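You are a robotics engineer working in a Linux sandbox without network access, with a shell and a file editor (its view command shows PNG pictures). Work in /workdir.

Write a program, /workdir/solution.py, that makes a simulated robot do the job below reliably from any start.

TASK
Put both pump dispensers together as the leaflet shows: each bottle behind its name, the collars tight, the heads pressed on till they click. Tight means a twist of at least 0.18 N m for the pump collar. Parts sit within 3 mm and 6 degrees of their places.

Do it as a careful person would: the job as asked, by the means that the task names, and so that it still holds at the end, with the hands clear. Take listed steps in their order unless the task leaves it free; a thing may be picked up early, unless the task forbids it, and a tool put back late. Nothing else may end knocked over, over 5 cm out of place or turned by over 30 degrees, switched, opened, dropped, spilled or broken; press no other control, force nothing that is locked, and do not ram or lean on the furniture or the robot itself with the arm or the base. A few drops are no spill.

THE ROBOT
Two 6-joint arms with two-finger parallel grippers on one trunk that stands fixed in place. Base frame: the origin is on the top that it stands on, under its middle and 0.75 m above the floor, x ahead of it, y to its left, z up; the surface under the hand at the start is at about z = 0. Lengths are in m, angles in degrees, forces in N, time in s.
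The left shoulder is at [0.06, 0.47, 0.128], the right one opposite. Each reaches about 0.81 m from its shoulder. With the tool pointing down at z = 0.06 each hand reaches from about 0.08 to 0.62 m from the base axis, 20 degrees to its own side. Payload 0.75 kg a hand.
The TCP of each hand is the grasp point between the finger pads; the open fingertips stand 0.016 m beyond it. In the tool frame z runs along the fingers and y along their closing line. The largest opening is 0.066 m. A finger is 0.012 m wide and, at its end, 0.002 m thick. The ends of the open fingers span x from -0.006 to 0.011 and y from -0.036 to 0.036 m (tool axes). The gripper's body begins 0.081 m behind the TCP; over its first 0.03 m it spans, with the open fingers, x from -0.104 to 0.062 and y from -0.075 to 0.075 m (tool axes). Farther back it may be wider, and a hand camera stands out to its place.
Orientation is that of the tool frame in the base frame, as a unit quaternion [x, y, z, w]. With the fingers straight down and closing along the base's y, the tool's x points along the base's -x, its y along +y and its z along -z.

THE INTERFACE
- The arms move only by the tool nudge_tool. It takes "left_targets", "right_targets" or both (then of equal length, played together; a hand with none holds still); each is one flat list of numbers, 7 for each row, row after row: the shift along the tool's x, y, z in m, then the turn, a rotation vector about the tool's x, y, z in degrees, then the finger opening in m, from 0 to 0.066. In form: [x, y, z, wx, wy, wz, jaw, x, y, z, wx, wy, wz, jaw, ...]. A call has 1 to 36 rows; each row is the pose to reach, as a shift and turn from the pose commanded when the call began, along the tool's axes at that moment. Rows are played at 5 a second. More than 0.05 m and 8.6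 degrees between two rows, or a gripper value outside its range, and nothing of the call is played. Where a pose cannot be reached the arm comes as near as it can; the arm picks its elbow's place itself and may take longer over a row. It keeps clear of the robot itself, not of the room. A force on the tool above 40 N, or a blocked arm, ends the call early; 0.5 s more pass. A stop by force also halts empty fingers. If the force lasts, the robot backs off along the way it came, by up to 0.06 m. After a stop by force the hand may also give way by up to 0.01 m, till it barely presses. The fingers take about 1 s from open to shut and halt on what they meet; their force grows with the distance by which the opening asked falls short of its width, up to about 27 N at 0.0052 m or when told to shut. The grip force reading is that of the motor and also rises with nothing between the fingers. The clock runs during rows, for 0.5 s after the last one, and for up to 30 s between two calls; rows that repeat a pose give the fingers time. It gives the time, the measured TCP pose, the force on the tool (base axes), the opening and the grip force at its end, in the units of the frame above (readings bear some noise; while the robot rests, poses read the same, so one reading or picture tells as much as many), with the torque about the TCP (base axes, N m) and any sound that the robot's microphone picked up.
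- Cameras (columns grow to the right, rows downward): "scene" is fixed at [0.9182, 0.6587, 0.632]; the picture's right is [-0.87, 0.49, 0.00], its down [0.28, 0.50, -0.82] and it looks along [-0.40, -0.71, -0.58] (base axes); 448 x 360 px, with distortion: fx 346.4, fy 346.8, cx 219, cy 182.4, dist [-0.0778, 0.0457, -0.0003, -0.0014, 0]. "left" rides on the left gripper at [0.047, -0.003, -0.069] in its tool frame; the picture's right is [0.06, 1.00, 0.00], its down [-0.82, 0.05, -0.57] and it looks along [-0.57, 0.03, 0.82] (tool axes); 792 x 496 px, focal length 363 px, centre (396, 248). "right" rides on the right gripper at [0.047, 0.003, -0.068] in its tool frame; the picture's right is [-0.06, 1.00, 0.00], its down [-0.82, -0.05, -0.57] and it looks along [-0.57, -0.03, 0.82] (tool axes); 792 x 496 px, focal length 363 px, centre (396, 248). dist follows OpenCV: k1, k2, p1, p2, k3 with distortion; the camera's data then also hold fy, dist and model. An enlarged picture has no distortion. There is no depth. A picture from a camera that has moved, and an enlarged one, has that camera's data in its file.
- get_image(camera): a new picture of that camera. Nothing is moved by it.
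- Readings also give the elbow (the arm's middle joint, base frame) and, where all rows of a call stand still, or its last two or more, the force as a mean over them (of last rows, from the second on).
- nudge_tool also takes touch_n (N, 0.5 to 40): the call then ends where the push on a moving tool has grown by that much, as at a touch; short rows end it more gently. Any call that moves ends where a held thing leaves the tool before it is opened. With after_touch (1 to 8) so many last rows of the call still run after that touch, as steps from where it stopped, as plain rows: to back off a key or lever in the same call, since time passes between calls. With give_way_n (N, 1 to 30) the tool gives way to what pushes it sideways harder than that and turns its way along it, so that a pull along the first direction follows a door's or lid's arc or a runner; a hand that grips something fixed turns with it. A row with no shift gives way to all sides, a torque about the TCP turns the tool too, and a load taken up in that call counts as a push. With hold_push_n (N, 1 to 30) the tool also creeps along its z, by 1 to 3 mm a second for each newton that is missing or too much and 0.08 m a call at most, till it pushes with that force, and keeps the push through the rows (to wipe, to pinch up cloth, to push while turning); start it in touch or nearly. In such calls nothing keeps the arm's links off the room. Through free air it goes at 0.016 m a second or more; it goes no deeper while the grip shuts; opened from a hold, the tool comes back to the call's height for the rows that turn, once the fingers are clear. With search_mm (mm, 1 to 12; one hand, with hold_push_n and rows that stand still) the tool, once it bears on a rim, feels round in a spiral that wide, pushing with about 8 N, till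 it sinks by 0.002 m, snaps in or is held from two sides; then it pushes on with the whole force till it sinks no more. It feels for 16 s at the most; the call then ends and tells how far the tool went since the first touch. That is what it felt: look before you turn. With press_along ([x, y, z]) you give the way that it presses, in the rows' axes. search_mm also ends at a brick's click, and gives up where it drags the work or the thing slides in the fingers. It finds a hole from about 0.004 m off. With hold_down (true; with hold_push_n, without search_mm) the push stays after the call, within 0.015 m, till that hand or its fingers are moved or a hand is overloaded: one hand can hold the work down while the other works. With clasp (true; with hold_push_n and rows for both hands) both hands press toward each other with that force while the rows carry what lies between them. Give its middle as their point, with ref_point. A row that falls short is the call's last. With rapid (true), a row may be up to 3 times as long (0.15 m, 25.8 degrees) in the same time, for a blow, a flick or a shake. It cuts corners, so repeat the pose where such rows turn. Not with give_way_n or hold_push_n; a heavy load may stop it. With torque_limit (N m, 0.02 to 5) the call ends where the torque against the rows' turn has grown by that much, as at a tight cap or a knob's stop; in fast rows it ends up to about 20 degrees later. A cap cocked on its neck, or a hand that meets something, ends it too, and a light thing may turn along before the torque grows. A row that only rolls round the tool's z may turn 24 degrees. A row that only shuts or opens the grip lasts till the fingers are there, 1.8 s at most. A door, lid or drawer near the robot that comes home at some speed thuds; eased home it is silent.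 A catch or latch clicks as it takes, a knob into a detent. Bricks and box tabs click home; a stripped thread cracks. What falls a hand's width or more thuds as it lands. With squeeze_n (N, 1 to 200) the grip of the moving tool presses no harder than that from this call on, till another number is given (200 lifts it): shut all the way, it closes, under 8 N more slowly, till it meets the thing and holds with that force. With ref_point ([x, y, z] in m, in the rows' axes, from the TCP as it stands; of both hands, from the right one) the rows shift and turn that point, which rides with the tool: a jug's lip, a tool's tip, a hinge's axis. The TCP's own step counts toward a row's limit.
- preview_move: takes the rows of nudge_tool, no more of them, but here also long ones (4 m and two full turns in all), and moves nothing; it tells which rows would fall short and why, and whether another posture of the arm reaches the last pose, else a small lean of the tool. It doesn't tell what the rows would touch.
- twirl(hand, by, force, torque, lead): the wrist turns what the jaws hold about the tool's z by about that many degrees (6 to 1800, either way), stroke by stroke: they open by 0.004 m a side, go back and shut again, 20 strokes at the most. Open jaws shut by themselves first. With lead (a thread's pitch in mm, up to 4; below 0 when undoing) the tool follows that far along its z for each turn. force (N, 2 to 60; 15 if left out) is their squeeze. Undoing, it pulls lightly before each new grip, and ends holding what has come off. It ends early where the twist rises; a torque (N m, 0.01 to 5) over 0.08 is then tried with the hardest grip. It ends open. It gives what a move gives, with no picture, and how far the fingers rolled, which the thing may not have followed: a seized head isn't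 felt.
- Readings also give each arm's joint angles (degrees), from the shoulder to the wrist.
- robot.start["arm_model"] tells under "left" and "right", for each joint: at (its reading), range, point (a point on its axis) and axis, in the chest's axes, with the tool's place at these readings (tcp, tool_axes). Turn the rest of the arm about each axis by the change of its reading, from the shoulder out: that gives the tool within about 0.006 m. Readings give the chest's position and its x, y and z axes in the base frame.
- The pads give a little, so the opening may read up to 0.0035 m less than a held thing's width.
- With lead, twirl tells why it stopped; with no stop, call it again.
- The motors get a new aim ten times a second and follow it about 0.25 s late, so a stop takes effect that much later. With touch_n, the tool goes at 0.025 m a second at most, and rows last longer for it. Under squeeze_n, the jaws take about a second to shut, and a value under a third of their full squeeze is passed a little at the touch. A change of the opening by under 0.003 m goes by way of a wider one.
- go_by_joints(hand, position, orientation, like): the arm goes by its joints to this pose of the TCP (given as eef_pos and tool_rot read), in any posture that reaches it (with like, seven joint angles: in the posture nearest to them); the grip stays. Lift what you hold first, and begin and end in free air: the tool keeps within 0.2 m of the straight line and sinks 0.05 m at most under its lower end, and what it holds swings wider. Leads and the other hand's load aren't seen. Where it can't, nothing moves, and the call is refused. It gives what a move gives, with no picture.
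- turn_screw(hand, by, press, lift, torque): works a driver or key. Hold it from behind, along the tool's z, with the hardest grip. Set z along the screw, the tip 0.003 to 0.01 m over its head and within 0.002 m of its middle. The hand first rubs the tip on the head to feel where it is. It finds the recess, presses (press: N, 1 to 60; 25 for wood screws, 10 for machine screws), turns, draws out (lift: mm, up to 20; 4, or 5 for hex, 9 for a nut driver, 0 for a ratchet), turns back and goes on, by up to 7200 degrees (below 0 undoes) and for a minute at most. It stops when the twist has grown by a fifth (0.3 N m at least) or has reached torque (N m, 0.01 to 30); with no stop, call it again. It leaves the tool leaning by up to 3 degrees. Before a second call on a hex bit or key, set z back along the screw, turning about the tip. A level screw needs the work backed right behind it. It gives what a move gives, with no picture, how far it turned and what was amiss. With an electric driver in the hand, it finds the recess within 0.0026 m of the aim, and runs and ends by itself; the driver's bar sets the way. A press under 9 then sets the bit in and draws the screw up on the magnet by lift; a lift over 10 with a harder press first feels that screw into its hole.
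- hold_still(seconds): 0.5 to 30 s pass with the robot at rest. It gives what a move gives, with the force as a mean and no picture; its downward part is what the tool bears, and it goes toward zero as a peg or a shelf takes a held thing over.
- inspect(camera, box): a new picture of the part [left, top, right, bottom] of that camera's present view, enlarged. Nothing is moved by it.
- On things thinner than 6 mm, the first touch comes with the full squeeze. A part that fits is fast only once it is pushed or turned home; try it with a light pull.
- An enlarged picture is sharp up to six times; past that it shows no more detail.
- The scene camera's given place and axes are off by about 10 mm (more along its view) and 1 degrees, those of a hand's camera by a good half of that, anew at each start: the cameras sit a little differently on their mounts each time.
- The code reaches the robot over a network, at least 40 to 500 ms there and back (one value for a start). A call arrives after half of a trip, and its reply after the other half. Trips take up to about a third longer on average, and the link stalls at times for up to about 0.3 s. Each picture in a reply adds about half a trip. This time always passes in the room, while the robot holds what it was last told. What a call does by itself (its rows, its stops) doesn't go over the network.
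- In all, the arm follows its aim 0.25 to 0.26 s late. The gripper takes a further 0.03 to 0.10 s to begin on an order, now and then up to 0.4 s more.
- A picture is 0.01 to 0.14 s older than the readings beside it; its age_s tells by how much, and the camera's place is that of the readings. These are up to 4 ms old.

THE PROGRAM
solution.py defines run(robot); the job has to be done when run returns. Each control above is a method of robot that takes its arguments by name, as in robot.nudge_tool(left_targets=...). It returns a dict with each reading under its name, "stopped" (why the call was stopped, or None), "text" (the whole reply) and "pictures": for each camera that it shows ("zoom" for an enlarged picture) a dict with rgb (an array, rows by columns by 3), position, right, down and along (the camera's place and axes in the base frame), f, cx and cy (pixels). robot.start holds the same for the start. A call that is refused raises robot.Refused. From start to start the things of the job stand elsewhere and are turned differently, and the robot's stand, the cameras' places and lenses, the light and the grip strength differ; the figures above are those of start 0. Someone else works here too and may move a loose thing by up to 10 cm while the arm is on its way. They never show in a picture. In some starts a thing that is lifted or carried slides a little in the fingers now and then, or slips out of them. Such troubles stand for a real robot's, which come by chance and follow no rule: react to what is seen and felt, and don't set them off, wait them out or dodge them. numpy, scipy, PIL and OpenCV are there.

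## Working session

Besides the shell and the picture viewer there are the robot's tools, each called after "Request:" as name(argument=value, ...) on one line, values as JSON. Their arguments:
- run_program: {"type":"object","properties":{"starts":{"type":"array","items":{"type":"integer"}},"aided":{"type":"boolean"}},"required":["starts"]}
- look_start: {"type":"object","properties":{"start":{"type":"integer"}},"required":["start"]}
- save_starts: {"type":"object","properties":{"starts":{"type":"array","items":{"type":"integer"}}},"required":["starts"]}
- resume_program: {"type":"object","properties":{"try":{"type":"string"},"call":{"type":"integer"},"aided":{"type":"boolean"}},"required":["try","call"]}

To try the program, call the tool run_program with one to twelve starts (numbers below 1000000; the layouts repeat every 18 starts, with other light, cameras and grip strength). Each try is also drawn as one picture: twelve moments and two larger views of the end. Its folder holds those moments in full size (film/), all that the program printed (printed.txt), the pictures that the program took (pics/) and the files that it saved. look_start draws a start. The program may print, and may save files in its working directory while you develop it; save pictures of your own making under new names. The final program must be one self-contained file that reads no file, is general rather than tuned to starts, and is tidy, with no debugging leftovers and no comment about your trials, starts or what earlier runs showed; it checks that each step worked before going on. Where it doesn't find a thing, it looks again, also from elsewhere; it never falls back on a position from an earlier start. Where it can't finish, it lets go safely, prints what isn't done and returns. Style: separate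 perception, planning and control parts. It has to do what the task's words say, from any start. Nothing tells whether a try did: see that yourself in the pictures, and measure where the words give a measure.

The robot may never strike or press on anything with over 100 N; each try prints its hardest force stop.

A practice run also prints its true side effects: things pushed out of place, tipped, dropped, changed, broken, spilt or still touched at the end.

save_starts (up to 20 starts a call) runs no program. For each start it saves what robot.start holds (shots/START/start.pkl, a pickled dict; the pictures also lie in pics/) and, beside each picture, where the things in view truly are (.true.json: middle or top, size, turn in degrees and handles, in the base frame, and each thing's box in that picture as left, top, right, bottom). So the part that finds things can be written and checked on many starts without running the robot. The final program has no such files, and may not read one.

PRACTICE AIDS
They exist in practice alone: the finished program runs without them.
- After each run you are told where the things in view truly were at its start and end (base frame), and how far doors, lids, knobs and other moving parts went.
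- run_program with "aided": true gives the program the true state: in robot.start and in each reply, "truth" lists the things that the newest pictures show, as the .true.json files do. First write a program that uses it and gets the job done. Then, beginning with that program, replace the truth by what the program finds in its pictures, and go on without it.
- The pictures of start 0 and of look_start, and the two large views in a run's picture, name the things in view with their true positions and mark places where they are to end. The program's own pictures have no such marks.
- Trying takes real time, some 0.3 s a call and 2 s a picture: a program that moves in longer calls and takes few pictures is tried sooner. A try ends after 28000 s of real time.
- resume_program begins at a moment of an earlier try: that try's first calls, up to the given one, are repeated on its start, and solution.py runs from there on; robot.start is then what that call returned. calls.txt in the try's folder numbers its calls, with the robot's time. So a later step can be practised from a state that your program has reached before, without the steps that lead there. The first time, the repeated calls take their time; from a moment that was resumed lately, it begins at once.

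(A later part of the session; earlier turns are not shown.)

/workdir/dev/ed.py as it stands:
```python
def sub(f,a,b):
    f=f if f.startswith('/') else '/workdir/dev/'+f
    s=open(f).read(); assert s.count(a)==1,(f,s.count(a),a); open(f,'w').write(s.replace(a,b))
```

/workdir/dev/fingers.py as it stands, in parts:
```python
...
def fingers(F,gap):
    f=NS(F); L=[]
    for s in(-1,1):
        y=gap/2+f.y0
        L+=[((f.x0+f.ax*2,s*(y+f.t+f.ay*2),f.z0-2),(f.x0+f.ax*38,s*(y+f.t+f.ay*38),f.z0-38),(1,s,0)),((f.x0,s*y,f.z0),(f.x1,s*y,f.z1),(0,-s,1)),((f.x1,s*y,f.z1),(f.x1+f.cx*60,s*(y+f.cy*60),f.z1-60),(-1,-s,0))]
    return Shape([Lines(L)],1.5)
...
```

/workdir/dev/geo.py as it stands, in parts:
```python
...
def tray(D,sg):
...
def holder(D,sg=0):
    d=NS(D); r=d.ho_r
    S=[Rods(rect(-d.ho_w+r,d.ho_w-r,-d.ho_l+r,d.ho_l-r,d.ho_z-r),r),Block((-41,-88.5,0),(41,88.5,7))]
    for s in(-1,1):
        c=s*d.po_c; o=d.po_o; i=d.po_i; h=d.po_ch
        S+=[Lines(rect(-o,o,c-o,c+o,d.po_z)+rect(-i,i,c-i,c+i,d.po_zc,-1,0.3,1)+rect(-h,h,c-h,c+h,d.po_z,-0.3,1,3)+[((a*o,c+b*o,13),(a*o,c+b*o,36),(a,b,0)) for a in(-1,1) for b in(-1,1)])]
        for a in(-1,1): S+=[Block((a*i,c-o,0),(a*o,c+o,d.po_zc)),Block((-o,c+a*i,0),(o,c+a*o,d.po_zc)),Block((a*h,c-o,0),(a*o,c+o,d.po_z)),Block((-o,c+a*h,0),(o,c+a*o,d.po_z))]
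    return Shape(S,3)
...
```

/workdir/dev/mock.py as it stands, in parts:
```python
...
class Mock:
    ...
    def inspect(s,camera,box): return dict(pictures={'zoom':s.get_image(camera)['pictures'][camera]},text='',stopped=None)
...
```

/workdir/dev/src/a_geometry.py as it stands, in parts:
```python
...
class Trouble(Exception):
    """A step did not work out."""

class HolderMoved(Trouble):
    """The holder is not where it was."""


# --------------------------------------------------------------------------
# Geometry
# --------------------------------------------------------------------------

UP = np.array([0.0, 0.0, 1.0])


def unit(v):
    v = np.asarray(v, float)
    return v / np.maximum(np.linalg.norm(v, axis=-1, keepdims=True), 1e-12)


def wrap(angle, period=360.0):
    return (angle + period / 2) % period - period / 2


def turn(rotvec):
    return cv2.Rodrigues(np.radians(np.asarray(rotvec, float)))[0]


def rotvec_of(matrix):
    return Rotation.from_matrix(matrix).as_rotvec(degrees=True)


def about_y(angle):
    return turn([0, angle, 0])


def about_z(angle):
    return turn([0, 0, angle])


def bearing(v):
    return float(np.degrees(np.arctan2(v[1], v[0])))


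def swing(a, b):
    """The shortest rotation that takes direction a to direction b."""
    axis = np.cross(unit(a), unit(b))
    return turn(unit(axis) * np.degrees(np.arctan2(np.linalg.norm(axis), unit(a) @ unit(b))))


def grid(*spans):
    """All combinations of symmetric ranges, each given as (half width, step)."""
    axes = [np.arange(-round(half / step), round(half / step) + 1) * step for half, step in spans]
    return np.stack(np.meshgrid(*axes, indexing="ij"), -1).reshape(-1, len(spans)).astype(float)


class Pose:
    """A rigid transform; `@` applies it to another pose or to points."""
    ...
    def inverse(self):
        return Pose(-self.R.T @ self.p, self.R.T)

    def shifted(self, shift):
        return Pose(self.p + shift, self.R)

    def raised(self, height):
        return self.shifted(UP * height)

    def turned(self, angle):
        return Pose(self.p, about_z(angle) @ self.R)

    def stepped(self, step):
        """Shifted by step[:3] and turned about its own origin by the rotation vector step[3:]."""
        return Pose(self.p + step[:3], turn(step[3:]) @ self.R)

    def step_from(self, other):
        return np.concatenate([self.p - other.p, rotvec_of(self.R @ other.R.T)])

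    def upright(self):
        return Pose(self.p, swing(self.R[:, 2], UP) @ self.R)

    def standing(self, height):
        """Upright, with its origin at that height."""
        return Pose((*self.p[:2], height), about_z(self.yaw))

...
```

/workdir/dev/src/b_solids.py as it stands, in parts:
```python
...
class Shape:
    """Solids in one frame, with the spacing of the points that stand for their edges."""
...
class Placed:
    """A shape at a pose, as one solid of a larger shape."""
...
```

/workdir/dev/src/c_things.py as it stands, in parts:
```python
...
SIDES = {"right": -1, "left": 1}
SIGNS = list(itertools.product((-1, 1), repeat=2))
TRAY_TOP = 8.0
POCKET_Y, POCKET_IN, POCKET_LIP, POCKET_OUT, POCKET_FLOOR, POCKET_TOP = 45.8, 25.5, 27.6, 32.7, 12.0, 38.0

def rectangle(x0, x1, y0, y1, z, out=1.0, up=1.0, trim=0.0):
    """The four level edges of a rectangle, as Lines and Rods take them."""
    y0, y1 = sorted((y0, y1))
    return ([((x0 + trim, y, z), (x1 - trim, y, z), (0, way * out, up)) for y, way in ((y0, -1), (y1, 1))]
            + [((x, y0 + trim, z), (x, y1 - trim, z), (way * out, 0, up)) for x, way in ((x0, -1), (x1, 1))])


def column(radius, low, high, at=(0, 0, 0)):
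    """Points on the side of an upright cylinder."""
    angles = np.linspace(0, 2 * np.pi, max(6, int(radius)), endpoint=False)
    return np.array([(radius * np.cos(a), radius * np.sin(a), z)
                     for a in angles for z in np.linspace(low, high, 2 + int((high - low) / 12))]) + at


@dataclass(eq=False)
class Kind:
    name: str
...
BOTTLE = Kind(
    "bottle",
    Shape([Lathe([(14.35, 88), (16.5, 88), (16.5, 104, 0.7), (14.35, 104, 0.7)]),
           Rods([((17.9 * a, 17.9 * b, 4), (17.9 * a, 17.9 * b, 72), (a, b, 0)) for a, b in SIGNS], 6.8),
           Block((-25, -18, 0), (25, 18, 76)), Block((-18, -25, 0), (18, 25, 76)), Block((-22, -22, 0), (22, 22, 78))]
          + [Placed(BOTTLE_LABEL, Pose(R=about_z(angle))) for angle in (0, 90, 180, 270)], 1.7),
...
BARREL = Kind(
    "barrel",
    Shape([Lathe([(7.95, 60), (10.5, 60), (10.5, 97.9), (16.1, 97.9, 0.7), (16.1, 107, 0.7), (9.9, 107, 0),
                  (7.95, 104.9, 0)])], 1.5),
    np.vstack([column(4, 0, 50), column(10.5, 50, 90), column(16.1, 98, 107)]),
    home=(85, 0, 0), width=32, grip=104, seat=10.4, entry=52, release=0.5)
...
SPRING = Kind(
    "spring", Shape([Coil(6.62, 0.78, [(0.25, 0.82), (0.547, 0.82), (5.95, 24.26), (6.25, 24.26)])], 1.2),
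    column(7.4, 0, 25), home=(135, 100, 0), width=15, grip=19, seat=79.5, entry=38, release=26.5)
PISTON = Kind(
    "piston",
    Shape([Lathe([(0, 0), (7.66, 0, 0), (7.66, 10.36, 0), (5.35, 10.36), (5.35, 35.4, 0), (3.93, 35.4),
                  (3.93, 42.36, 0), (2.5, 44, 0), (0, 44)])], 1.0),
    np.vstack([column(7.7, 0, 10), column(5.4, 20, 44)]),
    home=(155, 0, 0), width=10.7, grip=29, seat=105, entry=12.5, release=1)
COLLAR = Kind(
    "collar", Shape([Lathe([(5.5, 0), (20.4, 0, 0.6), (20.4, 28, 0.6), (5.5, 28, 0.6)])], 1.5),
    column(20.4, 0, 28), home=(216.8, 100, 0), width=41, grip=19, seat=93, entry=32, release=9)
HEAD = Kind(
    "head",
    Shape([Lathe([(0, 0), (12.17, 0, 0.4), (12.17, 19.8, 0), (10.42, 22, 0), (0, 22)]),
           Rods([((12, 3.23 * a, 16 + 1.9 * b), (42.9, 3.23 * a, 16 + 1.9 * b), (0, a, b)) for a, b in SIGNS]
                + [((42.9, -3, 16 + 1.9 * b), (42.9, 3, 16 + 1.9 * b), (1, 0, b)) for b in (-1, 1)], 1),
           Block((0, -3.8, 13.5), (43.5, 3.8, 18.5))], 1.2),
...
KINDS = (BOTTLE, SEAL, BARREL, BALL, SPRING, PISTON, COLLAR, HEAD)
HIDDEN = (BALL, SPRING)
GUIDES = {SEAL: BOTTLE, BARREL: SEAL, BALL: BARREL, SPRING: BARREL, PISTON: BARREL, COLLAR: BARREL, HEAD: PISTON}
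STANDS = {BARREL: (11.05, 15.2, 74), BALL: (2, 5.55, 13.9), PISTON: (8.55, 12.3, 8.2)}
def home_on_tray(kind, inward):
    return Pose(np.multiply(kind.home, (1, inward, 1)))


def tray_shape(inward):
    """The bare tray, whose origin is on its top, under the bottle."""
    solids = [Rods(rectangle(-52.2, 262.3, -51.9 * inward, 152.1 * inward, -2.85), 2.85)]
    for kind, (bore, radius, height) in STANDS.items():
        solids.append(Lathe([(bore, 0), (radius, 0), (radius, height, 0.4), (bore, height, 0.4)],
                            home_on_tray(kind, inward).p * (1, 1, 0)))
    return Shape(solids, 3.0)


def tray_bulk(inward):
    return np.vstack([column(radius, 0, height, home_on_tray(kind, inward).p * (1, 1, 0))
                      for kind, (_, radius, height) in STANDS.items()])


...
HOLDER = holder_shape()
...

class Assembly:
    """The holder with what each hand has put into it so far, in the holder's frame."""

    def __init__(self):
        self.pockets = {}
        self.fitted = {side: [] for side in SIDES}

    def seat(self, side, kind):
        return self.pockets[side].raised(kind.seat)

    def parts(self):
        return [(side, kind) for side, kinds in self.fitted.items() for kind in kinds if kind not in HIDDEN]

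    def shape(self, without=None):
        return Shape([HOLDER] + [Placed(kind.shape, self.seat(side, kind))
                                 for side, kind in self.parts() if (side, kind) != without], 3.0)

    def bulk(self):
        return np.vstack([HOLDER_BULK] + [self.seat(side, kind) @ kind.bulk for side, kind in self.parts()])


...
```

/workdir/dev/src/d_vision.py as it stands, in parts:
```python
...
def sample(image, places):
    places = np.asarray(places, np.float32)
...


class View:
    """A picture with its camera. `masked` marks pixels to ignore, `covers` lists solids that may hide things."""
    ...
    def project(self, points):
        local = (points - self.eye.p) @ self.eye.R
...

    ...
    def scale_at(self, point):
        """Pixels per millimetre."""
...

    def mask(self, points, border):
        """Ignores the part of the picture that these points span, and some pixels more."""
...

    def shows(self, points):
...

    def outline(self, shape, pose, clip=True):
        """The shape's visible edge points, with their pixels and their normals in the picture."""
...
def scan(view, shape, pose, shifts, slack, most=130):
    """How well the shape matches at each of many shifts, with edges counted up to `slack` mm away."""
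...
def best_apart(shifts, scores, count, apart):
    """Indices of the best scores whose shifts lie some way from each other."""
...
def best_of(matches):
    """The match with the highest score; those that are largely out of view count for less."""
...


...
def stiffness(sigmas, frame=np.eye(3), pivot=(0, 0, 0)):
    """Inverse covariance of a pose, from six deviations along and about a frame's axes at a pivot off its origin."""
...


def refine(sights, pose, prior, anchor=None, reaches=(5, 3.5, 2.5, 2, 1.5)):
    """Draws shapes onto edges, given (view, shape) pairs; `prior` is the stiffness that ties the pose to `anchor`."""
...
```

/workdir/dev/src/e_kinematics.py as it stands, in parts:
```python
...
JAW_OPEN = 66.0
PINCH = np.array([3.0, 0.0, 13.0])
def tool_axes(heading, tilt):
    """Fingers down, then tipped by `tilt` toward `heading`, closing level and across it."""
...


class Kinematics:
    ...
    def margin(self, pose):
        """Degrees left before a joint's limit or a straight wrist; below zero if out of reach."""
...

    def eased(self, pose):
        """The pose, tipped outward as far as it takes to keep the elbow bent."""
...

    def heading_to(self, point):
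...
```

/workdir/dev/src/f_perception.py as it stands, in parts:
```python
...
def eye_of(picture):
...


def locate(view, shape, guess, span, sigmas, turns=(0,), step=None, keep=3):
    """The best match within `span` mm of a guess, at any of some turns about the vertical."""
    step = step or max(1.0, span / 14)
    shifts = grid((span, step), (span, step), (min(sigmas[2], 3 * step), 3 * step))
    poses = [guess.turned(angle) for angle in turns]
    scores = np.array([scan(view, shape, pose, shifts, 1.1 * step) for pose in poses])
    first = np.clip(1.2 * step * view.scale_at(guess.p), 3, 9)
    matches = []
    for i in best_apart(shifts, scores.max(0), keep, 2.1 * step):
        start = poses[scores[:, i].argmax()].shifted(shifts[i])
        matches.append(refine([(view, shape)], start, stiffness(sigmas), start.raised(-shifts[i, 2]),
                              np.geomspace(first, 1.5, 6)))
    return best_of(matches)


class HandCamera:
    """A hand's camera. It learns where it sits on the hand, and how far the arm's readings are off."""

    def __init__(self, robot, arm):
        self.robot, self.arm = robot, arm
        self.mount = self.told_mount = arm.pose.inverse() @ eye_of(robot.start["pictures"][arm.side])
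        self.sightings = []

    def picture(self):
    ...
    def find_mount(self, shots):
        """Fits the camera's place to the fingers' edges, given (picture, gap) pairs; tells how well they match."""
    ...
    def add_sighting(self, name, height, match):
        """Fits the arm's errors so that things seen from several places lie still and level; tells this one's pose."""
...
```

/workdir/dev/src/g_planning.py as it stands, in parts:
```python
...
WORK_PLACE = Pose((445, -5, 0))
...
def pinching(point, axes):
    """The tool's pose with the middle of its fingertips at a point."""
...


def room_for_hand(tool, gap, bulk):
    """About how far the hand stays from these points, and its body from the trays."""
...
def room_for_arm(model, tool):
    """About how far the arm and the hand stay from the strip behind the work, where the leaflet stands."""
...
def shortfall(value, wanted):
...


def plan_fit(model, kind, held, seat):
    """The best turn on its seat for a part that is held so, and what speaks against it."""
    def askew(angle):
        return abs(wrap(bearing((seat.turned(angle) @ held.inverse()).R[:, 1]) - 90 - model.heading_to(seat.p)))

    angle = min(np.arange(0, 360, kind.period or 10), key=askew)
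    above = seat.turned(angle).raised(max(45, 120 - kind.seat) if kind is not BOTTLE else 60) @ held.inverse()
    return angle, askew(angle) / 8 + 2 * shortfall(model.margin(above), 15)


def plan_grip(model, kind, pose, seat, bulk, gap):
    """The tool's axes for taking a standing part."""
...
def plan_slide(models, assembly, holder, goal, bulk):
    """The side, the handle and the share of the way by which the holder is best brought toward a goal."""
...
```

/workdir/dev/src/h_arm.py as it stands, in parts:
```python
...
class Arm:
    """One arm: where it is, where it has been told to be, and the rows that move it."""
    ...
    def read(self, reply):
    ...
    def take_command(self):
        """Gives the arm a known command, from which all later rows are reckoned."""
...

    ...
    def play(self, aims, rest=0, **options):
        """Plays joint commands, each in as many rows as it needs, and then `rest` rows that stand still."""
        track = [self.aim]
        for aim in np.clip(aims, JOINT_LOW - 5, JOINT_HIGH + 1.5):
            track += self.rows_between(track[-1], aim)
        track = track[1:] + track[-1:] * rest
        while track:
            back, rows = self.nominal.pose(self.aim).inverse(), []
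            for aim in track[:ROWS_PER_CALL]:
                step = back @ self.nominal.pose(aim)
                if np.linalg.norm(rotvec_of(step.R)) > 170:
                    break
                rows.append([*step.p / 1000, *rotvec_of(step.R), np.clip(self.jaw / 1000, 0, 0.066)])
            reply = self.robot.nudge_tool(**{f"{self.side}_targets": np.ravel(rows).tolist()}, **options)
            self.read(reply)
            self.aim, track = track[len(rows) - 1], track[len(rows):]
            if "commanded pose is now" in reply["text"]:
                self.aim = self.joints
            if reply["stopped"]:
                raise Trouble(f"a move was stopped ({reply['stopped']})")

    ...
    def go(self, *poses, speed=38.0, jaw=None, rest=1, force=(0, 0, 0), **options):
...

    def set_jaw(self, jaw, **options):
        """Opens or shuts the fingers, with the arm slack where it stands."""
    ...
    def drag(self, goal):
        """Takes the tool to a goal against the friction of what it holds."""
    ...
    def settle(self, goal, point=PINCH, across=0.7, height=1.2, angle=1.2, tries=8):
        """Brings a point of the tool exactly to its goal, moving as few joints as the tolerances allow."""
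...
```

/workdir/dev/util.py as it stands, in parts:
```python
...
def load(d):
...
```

View /tmp/a.png

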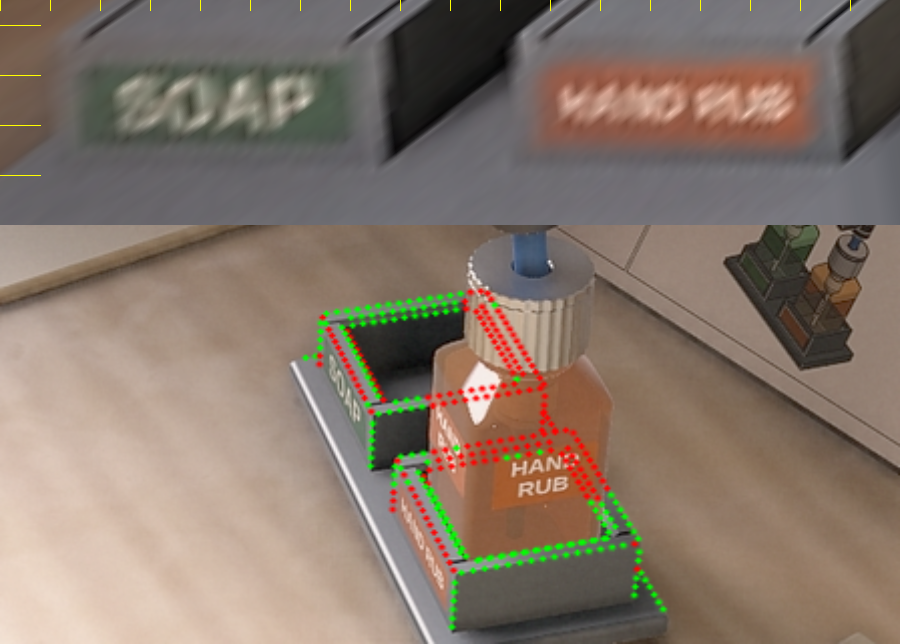

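```bash
cd /workdir/dev; rm -f t.py; python3 - <<'E'
from ed import sub
sub('src/a_geometry.py','''class HolderMoved(Trouble):''','''class Stopped(Trouble):
    """The robot ended a move early."""


class HolderMoved(Trouble):''')
sub('src/h_arm.py','raise Trouble(f"a move was stopped','raise Stopped(f"a move was stopped')
sub('src/a_geometry.py','''    def stepped(self, step):''','''    def swung(self, rotvec, pivot):
        """Turned by a rotation vector about a point."""
        return Pose(pivot, turn(rotvec)) @ self.shifted(-pivot)

    def stepped(self, step):''')
sub('src/a_geometry.py','''def swing(a, b):''','''def level_length(v):
    return np.hypot(v[..., 0], v[..., 1])


def swing(a, b):''')
sub('src/c_things.py','''TRAY_TOP = 8.0
''','''TRAY_TOP, TRAY_LOW, TRAY_HIGH = 8.0, (-52.2, -51.9), (262.3, 152.1)
''')
sub('src/c_things.py','''rectangle(-52.2, 262.3, -51.9 * inward, 152.1 * inward, -2.85)''','''rectangle(TRAY_LOW[0], TRAY_HIGH[0], TRAY_LOW[1] * inward, TRAY_HIGH[1] * inward, -2.85)''')
sub('src/c_things.py','''def tray_bulk(inward):
    return np.vstack([column(radius, 0, height, home_on_tray(kind, inward).p * (1, 1, 0))
                      for kind, (_, radius, height) in STANDS.items()])
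''','''def stand_bulk(kind, inward):
    _, radius, height = STANDS[kind]
    return column(radius, 0, height, home_on_tray(kind, inward).p * (1, 1, 0))
''')
sub('src/c_things.py','''

class Assembly:''','''NAME_PLATE = grid((0, 1), (22, 2), (5, 1)) + (POCKET_OUT, 0, 24.5)


class Assembly:''')
s=open('src/f_perception.py').read()
a=s.index('def locate('); b=s.index('class HandCamera')
s=s[:a]+'''def likely_poses(view, shape, poses, shifts, step, keep):
    """The most promising of all these poses at all these shifts."""
    scores = np.array([scan(view, shape, pose, shifts, 1.1 * step) for pose in poses])
    return [poses[scores[:, i].argmax()].shifted(shifts[i]) for i in best_apart(shifts, scores.max(0), keep, 2.1 * step)]


def locate(view, shape, guess, span, sigmas, turns=(0,), step=None, keep=3):
    """The best match within `span` mm of a guess, at any of some turns about the vertical."""
    step = step or max(1.0, span / 14)
    shifts = grid((span, step), (span, step), (min(sigmas[2], 3 * step), 3 * step))
    reaches = np.geomspace(np.clip(1.2 * step * view.scale_at(guess.p), 3, 9), 1.5, 6)
    starts = likely_poses(view, shape, [guess.turned(angle) for angle in turns], shifts, step, keep)
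    return best_of([refine([(view, shape)], start, stiffness(sigmas), start.raised(guess.p[2] - start.p[2]), reaches)
                    for start in starts])


def tint(view, points):
    """The shares of red, green and blue where these points show."""
    colour = sample(view.smooth, view.project(points)[None])[0].mean(0) + 1
    return colour / colour.sum()


def scene_view(robot, point, span):
    """An enlarged picture of the surroundings of a point, by the scene camera."""
    whole = View(robot.start["pictures"]["scene"], eye_of(robot.start["pictures"]["scene"]))
    middle, half = whole.project(point), span * whole.scale_at(point)
    box = np.clip([middle - half, middle + half], 0, whole.size - 1)
    picture = robot.inspect(camera="scene", box=np.int32(box).ravel().tolist())["pictures"]["zoom"]
    return View(picture, eye_of(picture))


def name_contrast(view, holder):
    """The holder's turn that faces the camera, and the tint on its first pocket there less that on its second."""
    facing = 0 if (holder.inverse() @ view.eye.p)[0] > 0 else 180
    match = locate(view, HOLDER, holder, 48, (20, 20, 12, 2, 2, 3), (-3, 0, 3), step=2)
    first, second = (tint(view, match.pose.turned(facing) @ (NAME_PLATE + (0, y, 0))) for y in (-POCKET_Y, POCKET_Y))
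    return facing, (first - second) * (match.score > 0.45)


'''+s[b:]+'''class Bench:
    """What one hand has seen of the things, in its own arm's reckoning."""

    def __init__(self, camera, assembly):
        self.camera, self.arm, self.assembly = camera, camera.arm, assembly
        self.side, self.inward = self.arm.side, -SIDES[self.arm.side]
        self.tray = self.holder = self.bottle_tint = None
        self.loose = {}             # the poses of the parts that wait for their turn
        self.load = None            # the kind of part that is in the fingers
        self.held = None            # its pose in the tool's frame
        self.offset = np.zeros(3)   # how far the next seat lies beside the pocket's axis

    def seat(self, kind):
        return (self.holder @ self.assembly.seat(self.side, kind)).upright().shifted(self.offset)

    def bulks(self, without=None):
        """Points on each of the things that stand about."""
        return ([self.tray @ stand_bulk(kind, self.inward) for kind in STANDS if kind is not without]
                + [pose @ kind.bulk for kind, pose in self.loose.items() if kind is not without]
                + ([self.holder @ self.assembly.bulk()] if self.holder and without is not HOLDER else []))

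    def bulk(self, without=None):
        return np.vstack(self.bulks(without))

    def floor_at(self, point):
        place = (self.tray.inverse() @ point)[:2] * (1, self.inward)
        return TRAY_TOP if np.all((place > TRAY_LOW) & (place < TRAY_HIGH)) else 0.0

    def see_tray(self, guess, span, turns):
        """Looks for the laden tray, and learns the arm's errors by it."""
        homes = {kind: home_on_tray(kind, self.inward) for kind in KINDS}
        laden = Shape([tray_shape(self.inward)]
                      + [Placed(kind.shape, home) for kind, home in homes.items() if kind is not SPRING], 3.5)
        match = locate(self.camera.view(), laden, guess, span, (15, 15, 10, 3, 3, 4), turns, step=min(span / 9, 4))
        if match.score > 0.4:
            self.tray = self.camera.add_sighting("tray", TRAY_TOP, match)["tray"]
            self.loose = {kind: self.tray @ home for kind, home in homes.items()}
        return match.score > 0.4

    def search_holder(self):
        """The likeliest pose of the holder anywhere between the trays, or None."""
        view, shape = self.camera.view(), self.assembly.shape()
        yaw = self.holder.yaw if self.holder else 0
        match = best_of([locate(view, shape, Pose((x, y, 0), about_z(yaw)), 60, (20, 20, 2, 1, 1, 6), range(-90, 90, 6),
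                                step=3, keep=1) for x in (420, 540, 660) for y in (-120, 0, 120)])
        return Pose(match.pose.p * (1, 1, 0), about_z(yaw + wrap(match.pose.yaw - yaw, 180))) if match.score > 0.5 else None

    def see_holder(self, view, span):
        """Follows the holder within `span` mm; tells the match, or None if too little of it shows."""
        shape, guess = self.assembly.shape(), self.holder.standing(0)
        if len(view.outline(shape, guess)[0]) < 100:
            return None
        match = locate(view, shape, guess, span, (span / 2, span / 2, 1.5, 0.5, 0.5, 2),
                       grid((span / 3, 3))[:, 0], keep=3 if span > 5 else 1)
        if match.score < 0.45:
            raise HolderMoved("the holder has moved")
        self.holder = match.pose
        return match

    def level_by_holder(self):
        """Learns the arm's errors where the work is done."""
        match = self.see_holder(self.camera.view(), 24)
        if match:
            poses = self.camera.add_sighting(len(self.camera.sightings), 0, match)
            self.holder = list(poses.values())[-1]

    def see_part(self, kind, span):
        """Follows a loose part within `span` mm; tells whether it is there."""
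        view = self.camera.view()
        view.covers = [Placed(tray_shape(self.inward), self.tray), Placed(self.assembly.shape(), self.holder)]
        view.covers += [Placed(other.shape, pose) for other, pose in self.loose.items() if other is not kind]
        turns = range(0, 360, 20) if kind is SPRING else grid((span, 6))[:, 0] if kind.period else (0,)
        match = locate(view, kind.shape, self.loose[kind], span, (6, 6, 1.2, 1, 1, 8), turns)
        there = match.score > 0.27 and np.linalg.norm(match.pose.p - self.loose[kind].p) < 1.3 * span + 2
        if there:
            self.loose[kind] = match.pose
            if kind is BOTTLE:
                self.bottle_tint = tint(view, match.pose @ column(14, 45, 75))
        return there

    def search_part(self, kind):
        """Looks for a part far around the place where it was last known; tells whether it found it."""
        view = self.camera.view()
        for points in self.bulks(kind):
            view.mask(points, 1)
        turns = range(0, 360, 60) if kind is SPRING else range(0, kind.period or 1, 8)
        guess = self.loose[kind].standing(TRAY_TOP + kind.home[2])
        match = locate(view, kind.shape, guess, 140, (9, 9, 5, 1, 1, 8), turns, step=max(1.5, kind.width / 12), keep=8)
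        if match.score > 0.35:
            self.loose[kind] = match.pose
        return match.score > 0.35

    def note_grip(self, kind):
        """The part is now in the middle between the fingers."""
        held = self.arm.pose.inverse() @ self.loose.pop(kind)
        self.load, self.held = kind, held.shifted((0, -(held @ (UP * kind.grip))[1], 0))

    def note_release(self):
        self.loose[self.load] = self.arm.pose @ self.held
        self.load = self.held = None

    def holds(self):
        return self.load is not None and abs(self.arm.gap + 1 - self.load.width) < 4

    def see_held(self):
        """Finds how the part now sits in the fingers; gives the view, with the part as a cover."""
        kind, view, tool = self.load, self.camera.view(), self.arm.pose
        if not self.holds():
            raise Trouble(f"the {kind.name} is not in the fingers")
        guess, pinch = tool @ self.held, tool @ PINCH

        def drawn(start):
            prior = stiffness((1.2, 0.4, 1.2, 1, 3, 3), tool.R, pinch - start.p)
            return refine([(view, kind.shape)], start, prior, reaches=(7, 5, 3.5, 2.5, 2, 1.5))

        tipped = [guess.swung(angle * tool.R[:, 1], pinch) for angle in range(-24, 25, 6)]
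        slid = best_of([drawn(start) for start in
                        likely_poses(view, kind.shape, tipped, grid((9, 1), (0, 1), (9, 1)) @ tool.R.T, 1, 2)])
        match = drawn(guess)
        match = slid if slid.score > 1.25 * match.score else match
        self.held, view.covers = tool.inverse() @ match.pose, [Placed(kind.shape, match.pose)]
        return view

    def see_seat(self, span):
        """Finds the held part, the holder, and the top of the part that the held one goes into or over."""
        view, guide = self.see_held(), GUIDES.get(self.load)
        self.see_holder(view, span)
        if guide:
            match = self.match_fitted(view, guide, (2, 2, 0.5, 1, 1, 1))
            if match.count > 40 and match.score > 0.25:
                top = UP * guide.height
                self.offset = (match.pose @ top - self.holder @ self.assembly.seat(self.side, guide) @ top) * (1, 1, 0)

    def match_fitted(self, view, kind, sigmas):
        """Matches a part near its seat, as far as the rest of the assembly lets it show."""
        view.covers.append(Placed(self.assembly.shape(without=(self.side, kind)), self.holder))
        seat = self.holder @ self.assembly.seat(self.side, kind)
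        foot = self.holder @ self.assembly.seat(self.side, PISTON).p
        leans = grid((9, 3), (9, 3), (0, 1)) if kind in (PISTON, HEAD) else np.zeros((1, 3))
        starts = likely_poses(view, kind.shape, [seat.swung(lean, foot) for lean in leans],
                              grid((sigmas[0], 1), (sigmas[1], 1), (sigmas[2], 1.5)), 1, 3)
        return best_of([refine([(view, kind.shape)], start, stiffness(sigmas, pivot=UP * kind.height),
                               reaches=(6, 4, 3, 2, 1.5)) for start in [seat.shifted(self.offset)] + starts])

    def see_fitted(self, kind):
        """Finds a part that has been let go on its seat; gives its pose against that seat."""
        view = self.camera.view()
        self.see_holder(view, 4)
        match = self.match_fitted(view, kind, (3, 3, 9, 2, 2, 2))
        if match.score < 0.27:
            raise Trouble(f"the {kind.name} does not show on its seat")
        self.loose[kind] = match.pose
        return (self.holder @ self.assembly.seat(self.side, kind)).inverse() @ match.pose


'''
open('src/f_perception.py','w').write(s)

sub('src/g_planning.py','''def plan_fit(model''','''def clear_of(bulk, tool, hanging=0.0):
    """The pose, raised till the hand and what hangs from it pass over all that stands near."""
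    top = bulk[level_length(bulk - tool.p) < 190, 2].max(initial=POCKET_TOP)
    return tool.raised(shortfall(tool.p[2], top + 35 + hanging))


def plan_route(model, start, goal, bulk, hanging):
    step = goal.step_from(start)
    shares = np.linspace(0, 1, 2 + int(level_length(step) / 70))
    return [model.eased(clear_of(bulk, start.stepped(step * share), hanging)) for share in shares] + [goal]


def plan_look(model, mount, point, swerve, distance, bulk):
    """A tool pose whose camera shows a point from above, turned by about `swerve` from the arm's own heading."""
    sight, options = mount.p + about_y(-23) @ UP * distance, []
    for change, tilt in itertools.product(range(-45, 46, 15), range(-10, 36, 5)):
        axes = tool_axes(model.heading_to(point) + swerve + change, tilt)
        tool = clear_of(bulk, Pose(point - axes @ sight, axes))
        options.append((abs(change) / 5 + tilt / 3 + 2 * shortfall(model.margin(tool), 20)
                        + 4 * shortfall(room_for_arm(model, tool), 35), tool))
    return min(options, key=lambda option: option[0])[1]


def plan_fit(model''')
sub('src/g_planning.py','''@dataclass
class Handle:''','''def plan_stroke(model, point, bulk, gap):
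    """The tool's axes, step by step, for the longest clockwise turn about the vertical through a point."""
    def possible(axes):
        tool = pinching(point, axes)
        return model.margin(tool) > 14 and min(room_for_hand(tool, gap, bulk), room_for_arm(model, tool)) > 8

    for tilt in (20, 26, 32):
        before, after = (list(itertools.takewhile(possible, (tool_axes(model.heading_to(point) + way * swerve, tilt)
                                                             for swerve in range(2, 70, 4)))) for way in (1, -1))
        if len(before + after) > 15:
            return before[::-1] + after
    raise Trouble("there is no room to turn the collar")


@dataclass
class Handle:''')

open('src/i_skills.py','w').write('''# --------------------------------------------------------------------------
# Control: what one hand does with its tray and its dispenser
# --------------------------------------------------------------------------

GENTLE, FIRM = 14, 200
TIGHT = 0.25


class Hand:
    """An arm with its camera, and the steps that it can take."""

    def __init__(self, robot, side, assembly):
        self.side, self.inward, self.assembly = side, -SIDES[side], assembly
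        self.arm = Arm(robot, side)
        self.camera = HandCamera(robot, self.arm)
        self.bench = Bench(self.camera, assembly)
        self.taken_at = None

    # ---- getting about

    def over(self, x, outward, z, heading, tilt):
        """A tool pose that is given alike for both hands: y counts outward, the heading inward."""
        return Pose((x, -self.inward * outward, z), tool_axes(self.inward * heading, tilt))

    def travel(self, goal, jaw=None):
        hanging = self.bench.load.grip if self.bench.load else 0
        self.arm.go(*plan_route(self.arm.model, self.arm.pose, goal, self.bench.bulk(), hanging), jaw=jaw, rest=2)

    def look_at(self, point, swerve=0, distance=290):
        self.travel(plan_look(self.arm.model, self.camera.mount, point, swerve * self.inward, distance, self.bench.bulk()),
                    JAW_OPEN)

    def park(self):
        self.travel(self.over(450, 290, 260 if self.bench.load else 200, 25, 12))
        self.arm.take_command()

    def let_go(self):
        """Frees the fingers; a part that they hold goes back to where it was taken."""
        if self.bench.holds():
            self.travel(self.arm.model.eased(self.taken_at.raised(max(25, self.bench.load.grip))))
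            self.arm.go(self.taken_at.raised(2), speed=8)
        self.release()

    def release(self):
        if self.bench.load:
            self.bench.note_release()
        self.arm.set_jaw(min(self.arm.gap + 17, JAW_OPEN))

    # ---- finding things

    def wake(self):
        self.arm.take_command()
        self.arm.go(Pose((430, self.arm.pose.p[1], 250), tool_axes(0, 0)), self.over(450, 290, 250, 0, -10))

    def learn_mount(self):
        for x, heading in ((450, 60), (430, 90), (480, 30)):
            self.arm.go(self.over(x, 220, 200, heading, -5), jaw=12)
            shots = []
            for jaw in (12, 36, JAW_OPEN):
                self.arm.set_jaw(jaw)
                shots.append((self.camera.picture(), self.arm.gap))
            if self.camera.find_mount(shots) > 0.55:
                return
        raise Trouble(f"the {self.side} camera does not show its fingers")

    def survey_tray(self):
        """Finds the tray, and learns the arm's errors by looking at it from several places."""
        for x, outward in ((450, 290), (430, 230), (480, 350)):
            self.arm.go(self.over(x, outward, 250, 0, -10), jaw=JAW_OPEN, rest=2)
            if self.bench.see_tray(Pose((x - 10, -self.inward * (outward + 40), TRAY_TOP)), 110, range(-32, 33, 4)):
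                break
        else:
            raise Trouble(f"the {self.side} tray is not to be seen")
        for ahead, heading, tilt, distance in ((130, -30, 0, 270), (170, 15, 15, 330), (110, 65, -5, 280)):
            point, axes = self.bench.tray @ (ahead, 50 * self.inward, 20), tool_axes(self.inward * heading, tilt)
            self.arm.go(Pose(point - axes @ (self.camera.mount @ (UP * distance)), axes), rest=2)
            self.bench.see_tray(self.bench.tray, 18, (-2, 0, 2))

    def find_holder(self):
        """The holder's pose, once two looks in a row agree on it; None if they never do."""
        point, last = self.bench.holder.p if self.bench.holder else np.array([520.0, 0, 0]), None
        for swerve, elsewhere in zip((-20, 0, -30, 15, -10, 0), ((600, 0), (450, 0), (520, 90), (520, -90), (520, 0)) * 2):
            self.look_at(point, swerve, 330)
            pose = self.bench.search_holder()
            if pose and last and np.abs(pose.step_from(last)).max() < 5:
                return pose
            point, last = pose.p if pose else np.array([*elsewhere, 0.0]), pose
        return None

    def find_part(self, kind):
        """Searches from several places, till the part shows at the same spot twice."""
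        centre = self.bench.loose[kind].p * (1, 1, 0)
        for swerve, shift in ((0, (0, 0)), (-50, (0, 0)), (40, (0, 0)), (0, (70, 0)), (0, (0, 70)), (0, (0, -70))):
            self.look_at(centre + (*shift, 0), swerve, 280)
            if self.bench.search_part(kind):
                self.look_at(self.bench.loose[kind] @ (UP * kind.grip), swerve / 2, 190)
                if self.bench.see_part(kind, 8):
                    return
        raise Trouble(f"the {kind.name} is not to be seen")

    # ---- taking a part

    def reach_for(self, kind):
        """Brings the open fingers round a part; tells whether it was where it was last seen."""
        arm, bench, gap = self.arm, self.bench, min(kind.width + 26, JAW_OPEN)
        axes = plan_grip(arm.model, kind, bench.loose[kind], bench.seat(kind), bench.bulk(kind), gap)

        def grip():
            return pinching(bench.loose[kind] @ (UP * kind.grip), axes)

        self.travel(grip().raised(35), gap)
        if not bench.see_part(kind, 12):
            return False
        arm.go(grip().raised(25), grip().raised(2), speed=15)
        if not bench.see_part(kind, 3):
            return False
        arm.settle(grip(), across=1.0, height=0.9, angle=1.5)
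        return True

    def take(self, kind):
        if not self.reach_for(kind):
            self.find_part(kind)
            if not self.reach_for(kind):
                raise Trouble(f"the {kind.name} does not stay where it was seen")
        self.arm.set_jaw(0, squeeze_n=FIRM if kind in (BOTTLE, COLLAR, HEAD) else GENTLE)
        self.bench.note_grip(kind)
        if not self.bench.holds():
            raise Trouble(f"the fingers missed the {kind.name}")
        self.taken_at = self.arm.pose
        self.arm.go(self.taken_at.raised(85 if kind is BARREL else 20), speed=10, rest=0)

    # ---- putting it in

    def holding_at(self, twist, height):
        """The tool's pose that has the held part at a height over its seat."""
        return self.bench.seat(self.bench.load).turned(twist).raised(height) @ self.bench.held.inverse()

    def line_up(self, kind, twist):
        """Brings the held part to the mouth of its seat; a long one hides that, so the first look is from aside."""
        arm, bench = self.arm, self.bench
        clear = self.assembly.top(self.side) - kind.seat
        aside = np.array([-10, -75 * self.inward, -10]) * (kind.grip > 50)
        self.travel(arm.model.eased(self.holding_at(twist, clear + 22).shifted(aside)))
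        bench.see_seat(20)
        arm.go(arm.model.eased(self.holding_at(twist, clear + 12)), self.holding_at(twist, clear + 4), speed=15)
        bench.see_seat(3)
        if clear > kind.entry + 8:
            if kind is COLLAR:
                arm.settle(self.holding_at(twist, clear + 4), bench.held.p, across=2, height=3, angle=2)
            arm.go(self.holding_at(twist, kind.entry + 4), speed=12)
            bench.see_seat(3)
        arm.settle(self.holding_at(twist, kind.entry + 3), bench.held @ (UP * 50 * (kind is BARREL)))

    def lower(self, twist, height):
        """Lowers the held part to a height over its seat, and stirs it where it catches; tells whether it got there."""
        goal, foot = self.holding_at(twist, height), self.bench.held.p
        self.arm.go(goal, speed=4)
        for radius in (1.5, 3.0):
            left = -self.arm.miss(goal, foot)[2]
            if left < 3.5:
                return True
            self.arm.go(*[goal.shifted(about_z(angle) @ (radius, 0, left - 3)) for angle in range(0, 361, 45)], goal,
                        speed=4, force=-1.5 * UP)
        return self.arm.miss(goal, foot)[2] > -3.5

    def fit(self, kind):
        arm, bench = self.arm, self.bench
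        twist = plan_fit(arm.model, kind, bench.held, bench.seat(kind))[0]
        self.line_up(kind, twist)
        for height in sorted({max(kind.entry - 7, kind.release), kind.release}, reverse=True):
            if not self.lower(twist, height):
                arm.go(self.holding_at(twist, kind.entry + 10), speed=6)
                raise Trouble(f"the {kind.name} does not go in")
        if kind is HEAD:
            self.press_on(twist)
        self.release()
        if kind is COLLAR:
            self.tighten()
        arm.go(arm.pose.raised(30), speed=15, rest=2)
        self.check(kind)

    def press_on(self, twist):
        self.arm.heard = ""
        for push in (7, 11, 15, 19, 24):
            self.arm.go(self.holding_at(twist, 2), force=-push * UP, rest=3)
            if any(sound in self.arm.heard for sound in ("snap", "click")):
                self.arm.go(self.holding_at(twist, 0))
                self.arm.settle(self.holding_at(twist, 0), self.bench.held.p, height=2.5, tries=4)
                return
        self.arm.go(self.holding_at(twist, HEAD.entry + 10), speed=6)
        raise Trouble("the head does not click")

    def tighten(self):
        """Turns the collar stroke by stroke, till it is down and the twist has grown."""
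        arm, bench, gap = self.arm, self.bench, COLLAR.width + 14
        bulk = bench.bulk(COLLAR)
        point = bench.loose[COLLAR] @ (UP * COLLAR.grip)
        stroke = plan_stroke(arm.model, point, bulk[level_length(bulk - point) > 35], gap)
        for _ in range(400 // len(stroke) + 4):
            now = int(np.argmax([np.trace(axes.T @ arm.pose.R) for axes in stroke]))
            arm.go(*[pinching(point, axes) for axes in stroke[:now + 1:5][::-1]], rest=2)
            rise = bench.see_fitted(COLLAR).p[2]
            point = bench.loose[COLLAR] @ (UP * COLLAR.grip)
            arm.settle(pinching(point, stroke[0]), across=1.2, height=2, angle=2, tries=3)
            arm.set_jaw(0, squeeze_n=20)
            try:
                arm.go(*[pinching(point, axes) for axes in stroke[1:]], force=-2 * UP, torque_limit=TIGHT)
            except Stopped:
                if rise < 3:
                    return
            finally:
                arm.set_jaw(gap)
        raise Trouble("the collar does not get tight")

    def check(self, kind):
        """Makes sure that a part which has been let go sits in its place."""
        if kind not in HIDDEN:
            off = self.bench.see_fitted(kind)
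            if off.p[2] > 3.5:
                raise Trouble(f"the {kind.name} stands too high")
        del self.bench.loose[kind]
        self.assembly.fitted[self.side].append(kind)

    # ---- sliding the holder

    def slide(self, handle, goal):
        arm, bench, clear = self.arm, self.bench, handle.tool.shifted(handle.retreat)
        self.travel(bench.holder @ clear, handle.gap)
        bench.see_holder(self.camera.view(), 20)
        arm.go(bench.holder @ clear, bench.holder @ handle.tool, speed=12)
        arm.settle(bench.holder @ handle.tool, across=2, height=2, angle=2, tries=3)
        arm.set_jaw(0, squeeze_n=FIRM)
        if abs(arm.gap + 1 - handle.width) < 4:
            hold = bench.holder.standing(0).inverse() @ arm.pose
            arm.drag(goal @ hold)
            bench.holder = (arm.pose @ hold.inverse()).standing(0)
        arm.set_jaw(handle.gap)
        arm.go(arm.pose.shifted(bench.holder.R @ handle.retreat), speed=15, rest=2)
        bench.see_holder(self.camera.view(), 30)


''')
sub('src/c_things.py','''    def parts(self):''','''    def top(self, side):
        """How high a dispenser has grown, over its pocket's floor."""
        return max([POCKET_TOP - POCKET_FLOOR] + [kind.seat + kind.height for kind in self.fitted[side]])

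    def parts(self):''')
sub('src/c_things.py','''        self.pockets = {}
''','''        self.pockets = {side: Pose((0, way * POCKET_Y, POCKET_FLOOR)) for side, way in SIDES.items()}
''')
sub('src/c_things.py','''    def seat(self, side, kind):''','''    def assign(self, facing, crossed):
        """Notes which way the names face, and whether the right hand's name is the second of them."""
        for side, way in SIDES.items():
            self.pockets[side] = Pose(R=about_z(facing)) @ Pose((0, (-way if crossed else way) * POCKET_Y, POCKET_FLOOR))

    def seat(self, side, kind):''')
open('src/j_job.py','w').write('''# --------------------------------------------------------------------------
# The job
# --------------------------------------------------------------------------

TRIES = 6


class Job:
    def __init__(self, robot):
        self.robot, self.assembly = robot, Assembly()
        self.hands = {side: Hand(robot, side, self.assembly) for side in SIDES}
        self.holder = self.home = None

    def free_hands(self):
        return [hand for hand in self.hands.values() if not hand.bench.load]

    def note_holder(self, pose):
        self.holder = pose.standing(0)
        for hand in self.hands.values():
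            hand.bench.holder = self.holder

    def find_holder(self):
        for hand in self.free_hands():
            pose = hand.find_holder()
            hand.park()
            if pose:
                return self.note_holder(pose)
        raise Trouble("the holder is not to be seen")

    def holder_is_at(self, goal, distance, angle):
        miss = goal.step_from(self.holder)
        return level_length(miss) < distance and abs(miss[5]) < angle

    def bring_holder(self, goal):
        """Slides the holder to a goal, in as many stages as the arms' reach asks for."""
        for attempt in range(TRIES):
            if self.holder_is_at(goal, 16 + 4 * attempt, 7 + 2 * attempt):
                return
            bulk = np.vstack([hand.bench.bulk(HOLDER) for hand in self.hands.values()])
            side, handle, share = plan_slide({hand.side: hand.arm.model for hand in self.free_hands()},
                                             self.assembly, self.holder, goal, bulk)
            hand = self.hands[side]
            try:
                hand.slide(handle, self.holder.stepped(goal.step_from(self.holder) * share))
                self.home = self.home or self.holder
                self.note_holder(hand.bench.holder)
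                hand.park()
            except Trouble:
                hand.release()
                hand.park()
                self.find_holder()
        raise Trouble("the holder does not slide to its place")

    def read_names(self):
        """Gives each hand the pocket whose name plate has the colour of its bottle."""
        views = []
        for hand in self.hands.values():
            hand.look_at(self.holder.p)
            hand.bench.level_by_holder()
            views.append(hand.camera.view())
            hand.look_at(hand.bench.loose[BOTTLE] @ (UP * BOTTLE.grip), distance=190)
            if not hand.bench.see_part(BOTTLE, 12):
                hand.find_part(BOTTLE)
        views.append(scene_view(self.robot, self.holder.p, 150))
        wanted = unit(self.hands["right"].bench.bottle_tint - self.hands["left"].bench.bottle_tint)
        facing, contrast = max((name_contrast(view, self.holder) for view in views), key=lambda seen: abs(seen[1] @ wanted))
        if abs(contrast @ wanted) > 0.08:
            self.assembly.assign(facing, contrast @ wanted < 0)

    def insist(self, hand, step):
        """Takes a step, and after any trouble sorts things out and takes it again."""
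        for attempt in range(TRIES):
            try:
                step()
                return hand.park()
            except Trouble as trouble:
                if attempt == TRIES - 1:
                    raise
                if not hand.bench.holds():
                    hand.release()
                hand.park()
                if isinstance(trouble, HolderMoved):
                    self.find_holder()
                    self.bring_holder(WORK_PLACE)

    def add(self, hand, kind):
        if not hand.bench.load:
            hand.take(kind)
        hand.fit(kind)

    def work(self):
        for hand in self.hands.values():
            hand.wake()
        for hand in self.hands.values():
            hand.learn_mount()
            hand.survey_tray()
        self.find_holder()
        self.bring_holder(WORK_PLACE)
        self.read_names()
        for kind, hand in itertools.product(KINDS, self.hands.values()):
            self.insist(hand, lambda: self.add(hand, kind))
        if self.home:
            self.bring_holder(self.home)


''')
E
```

```text
(no output)
```

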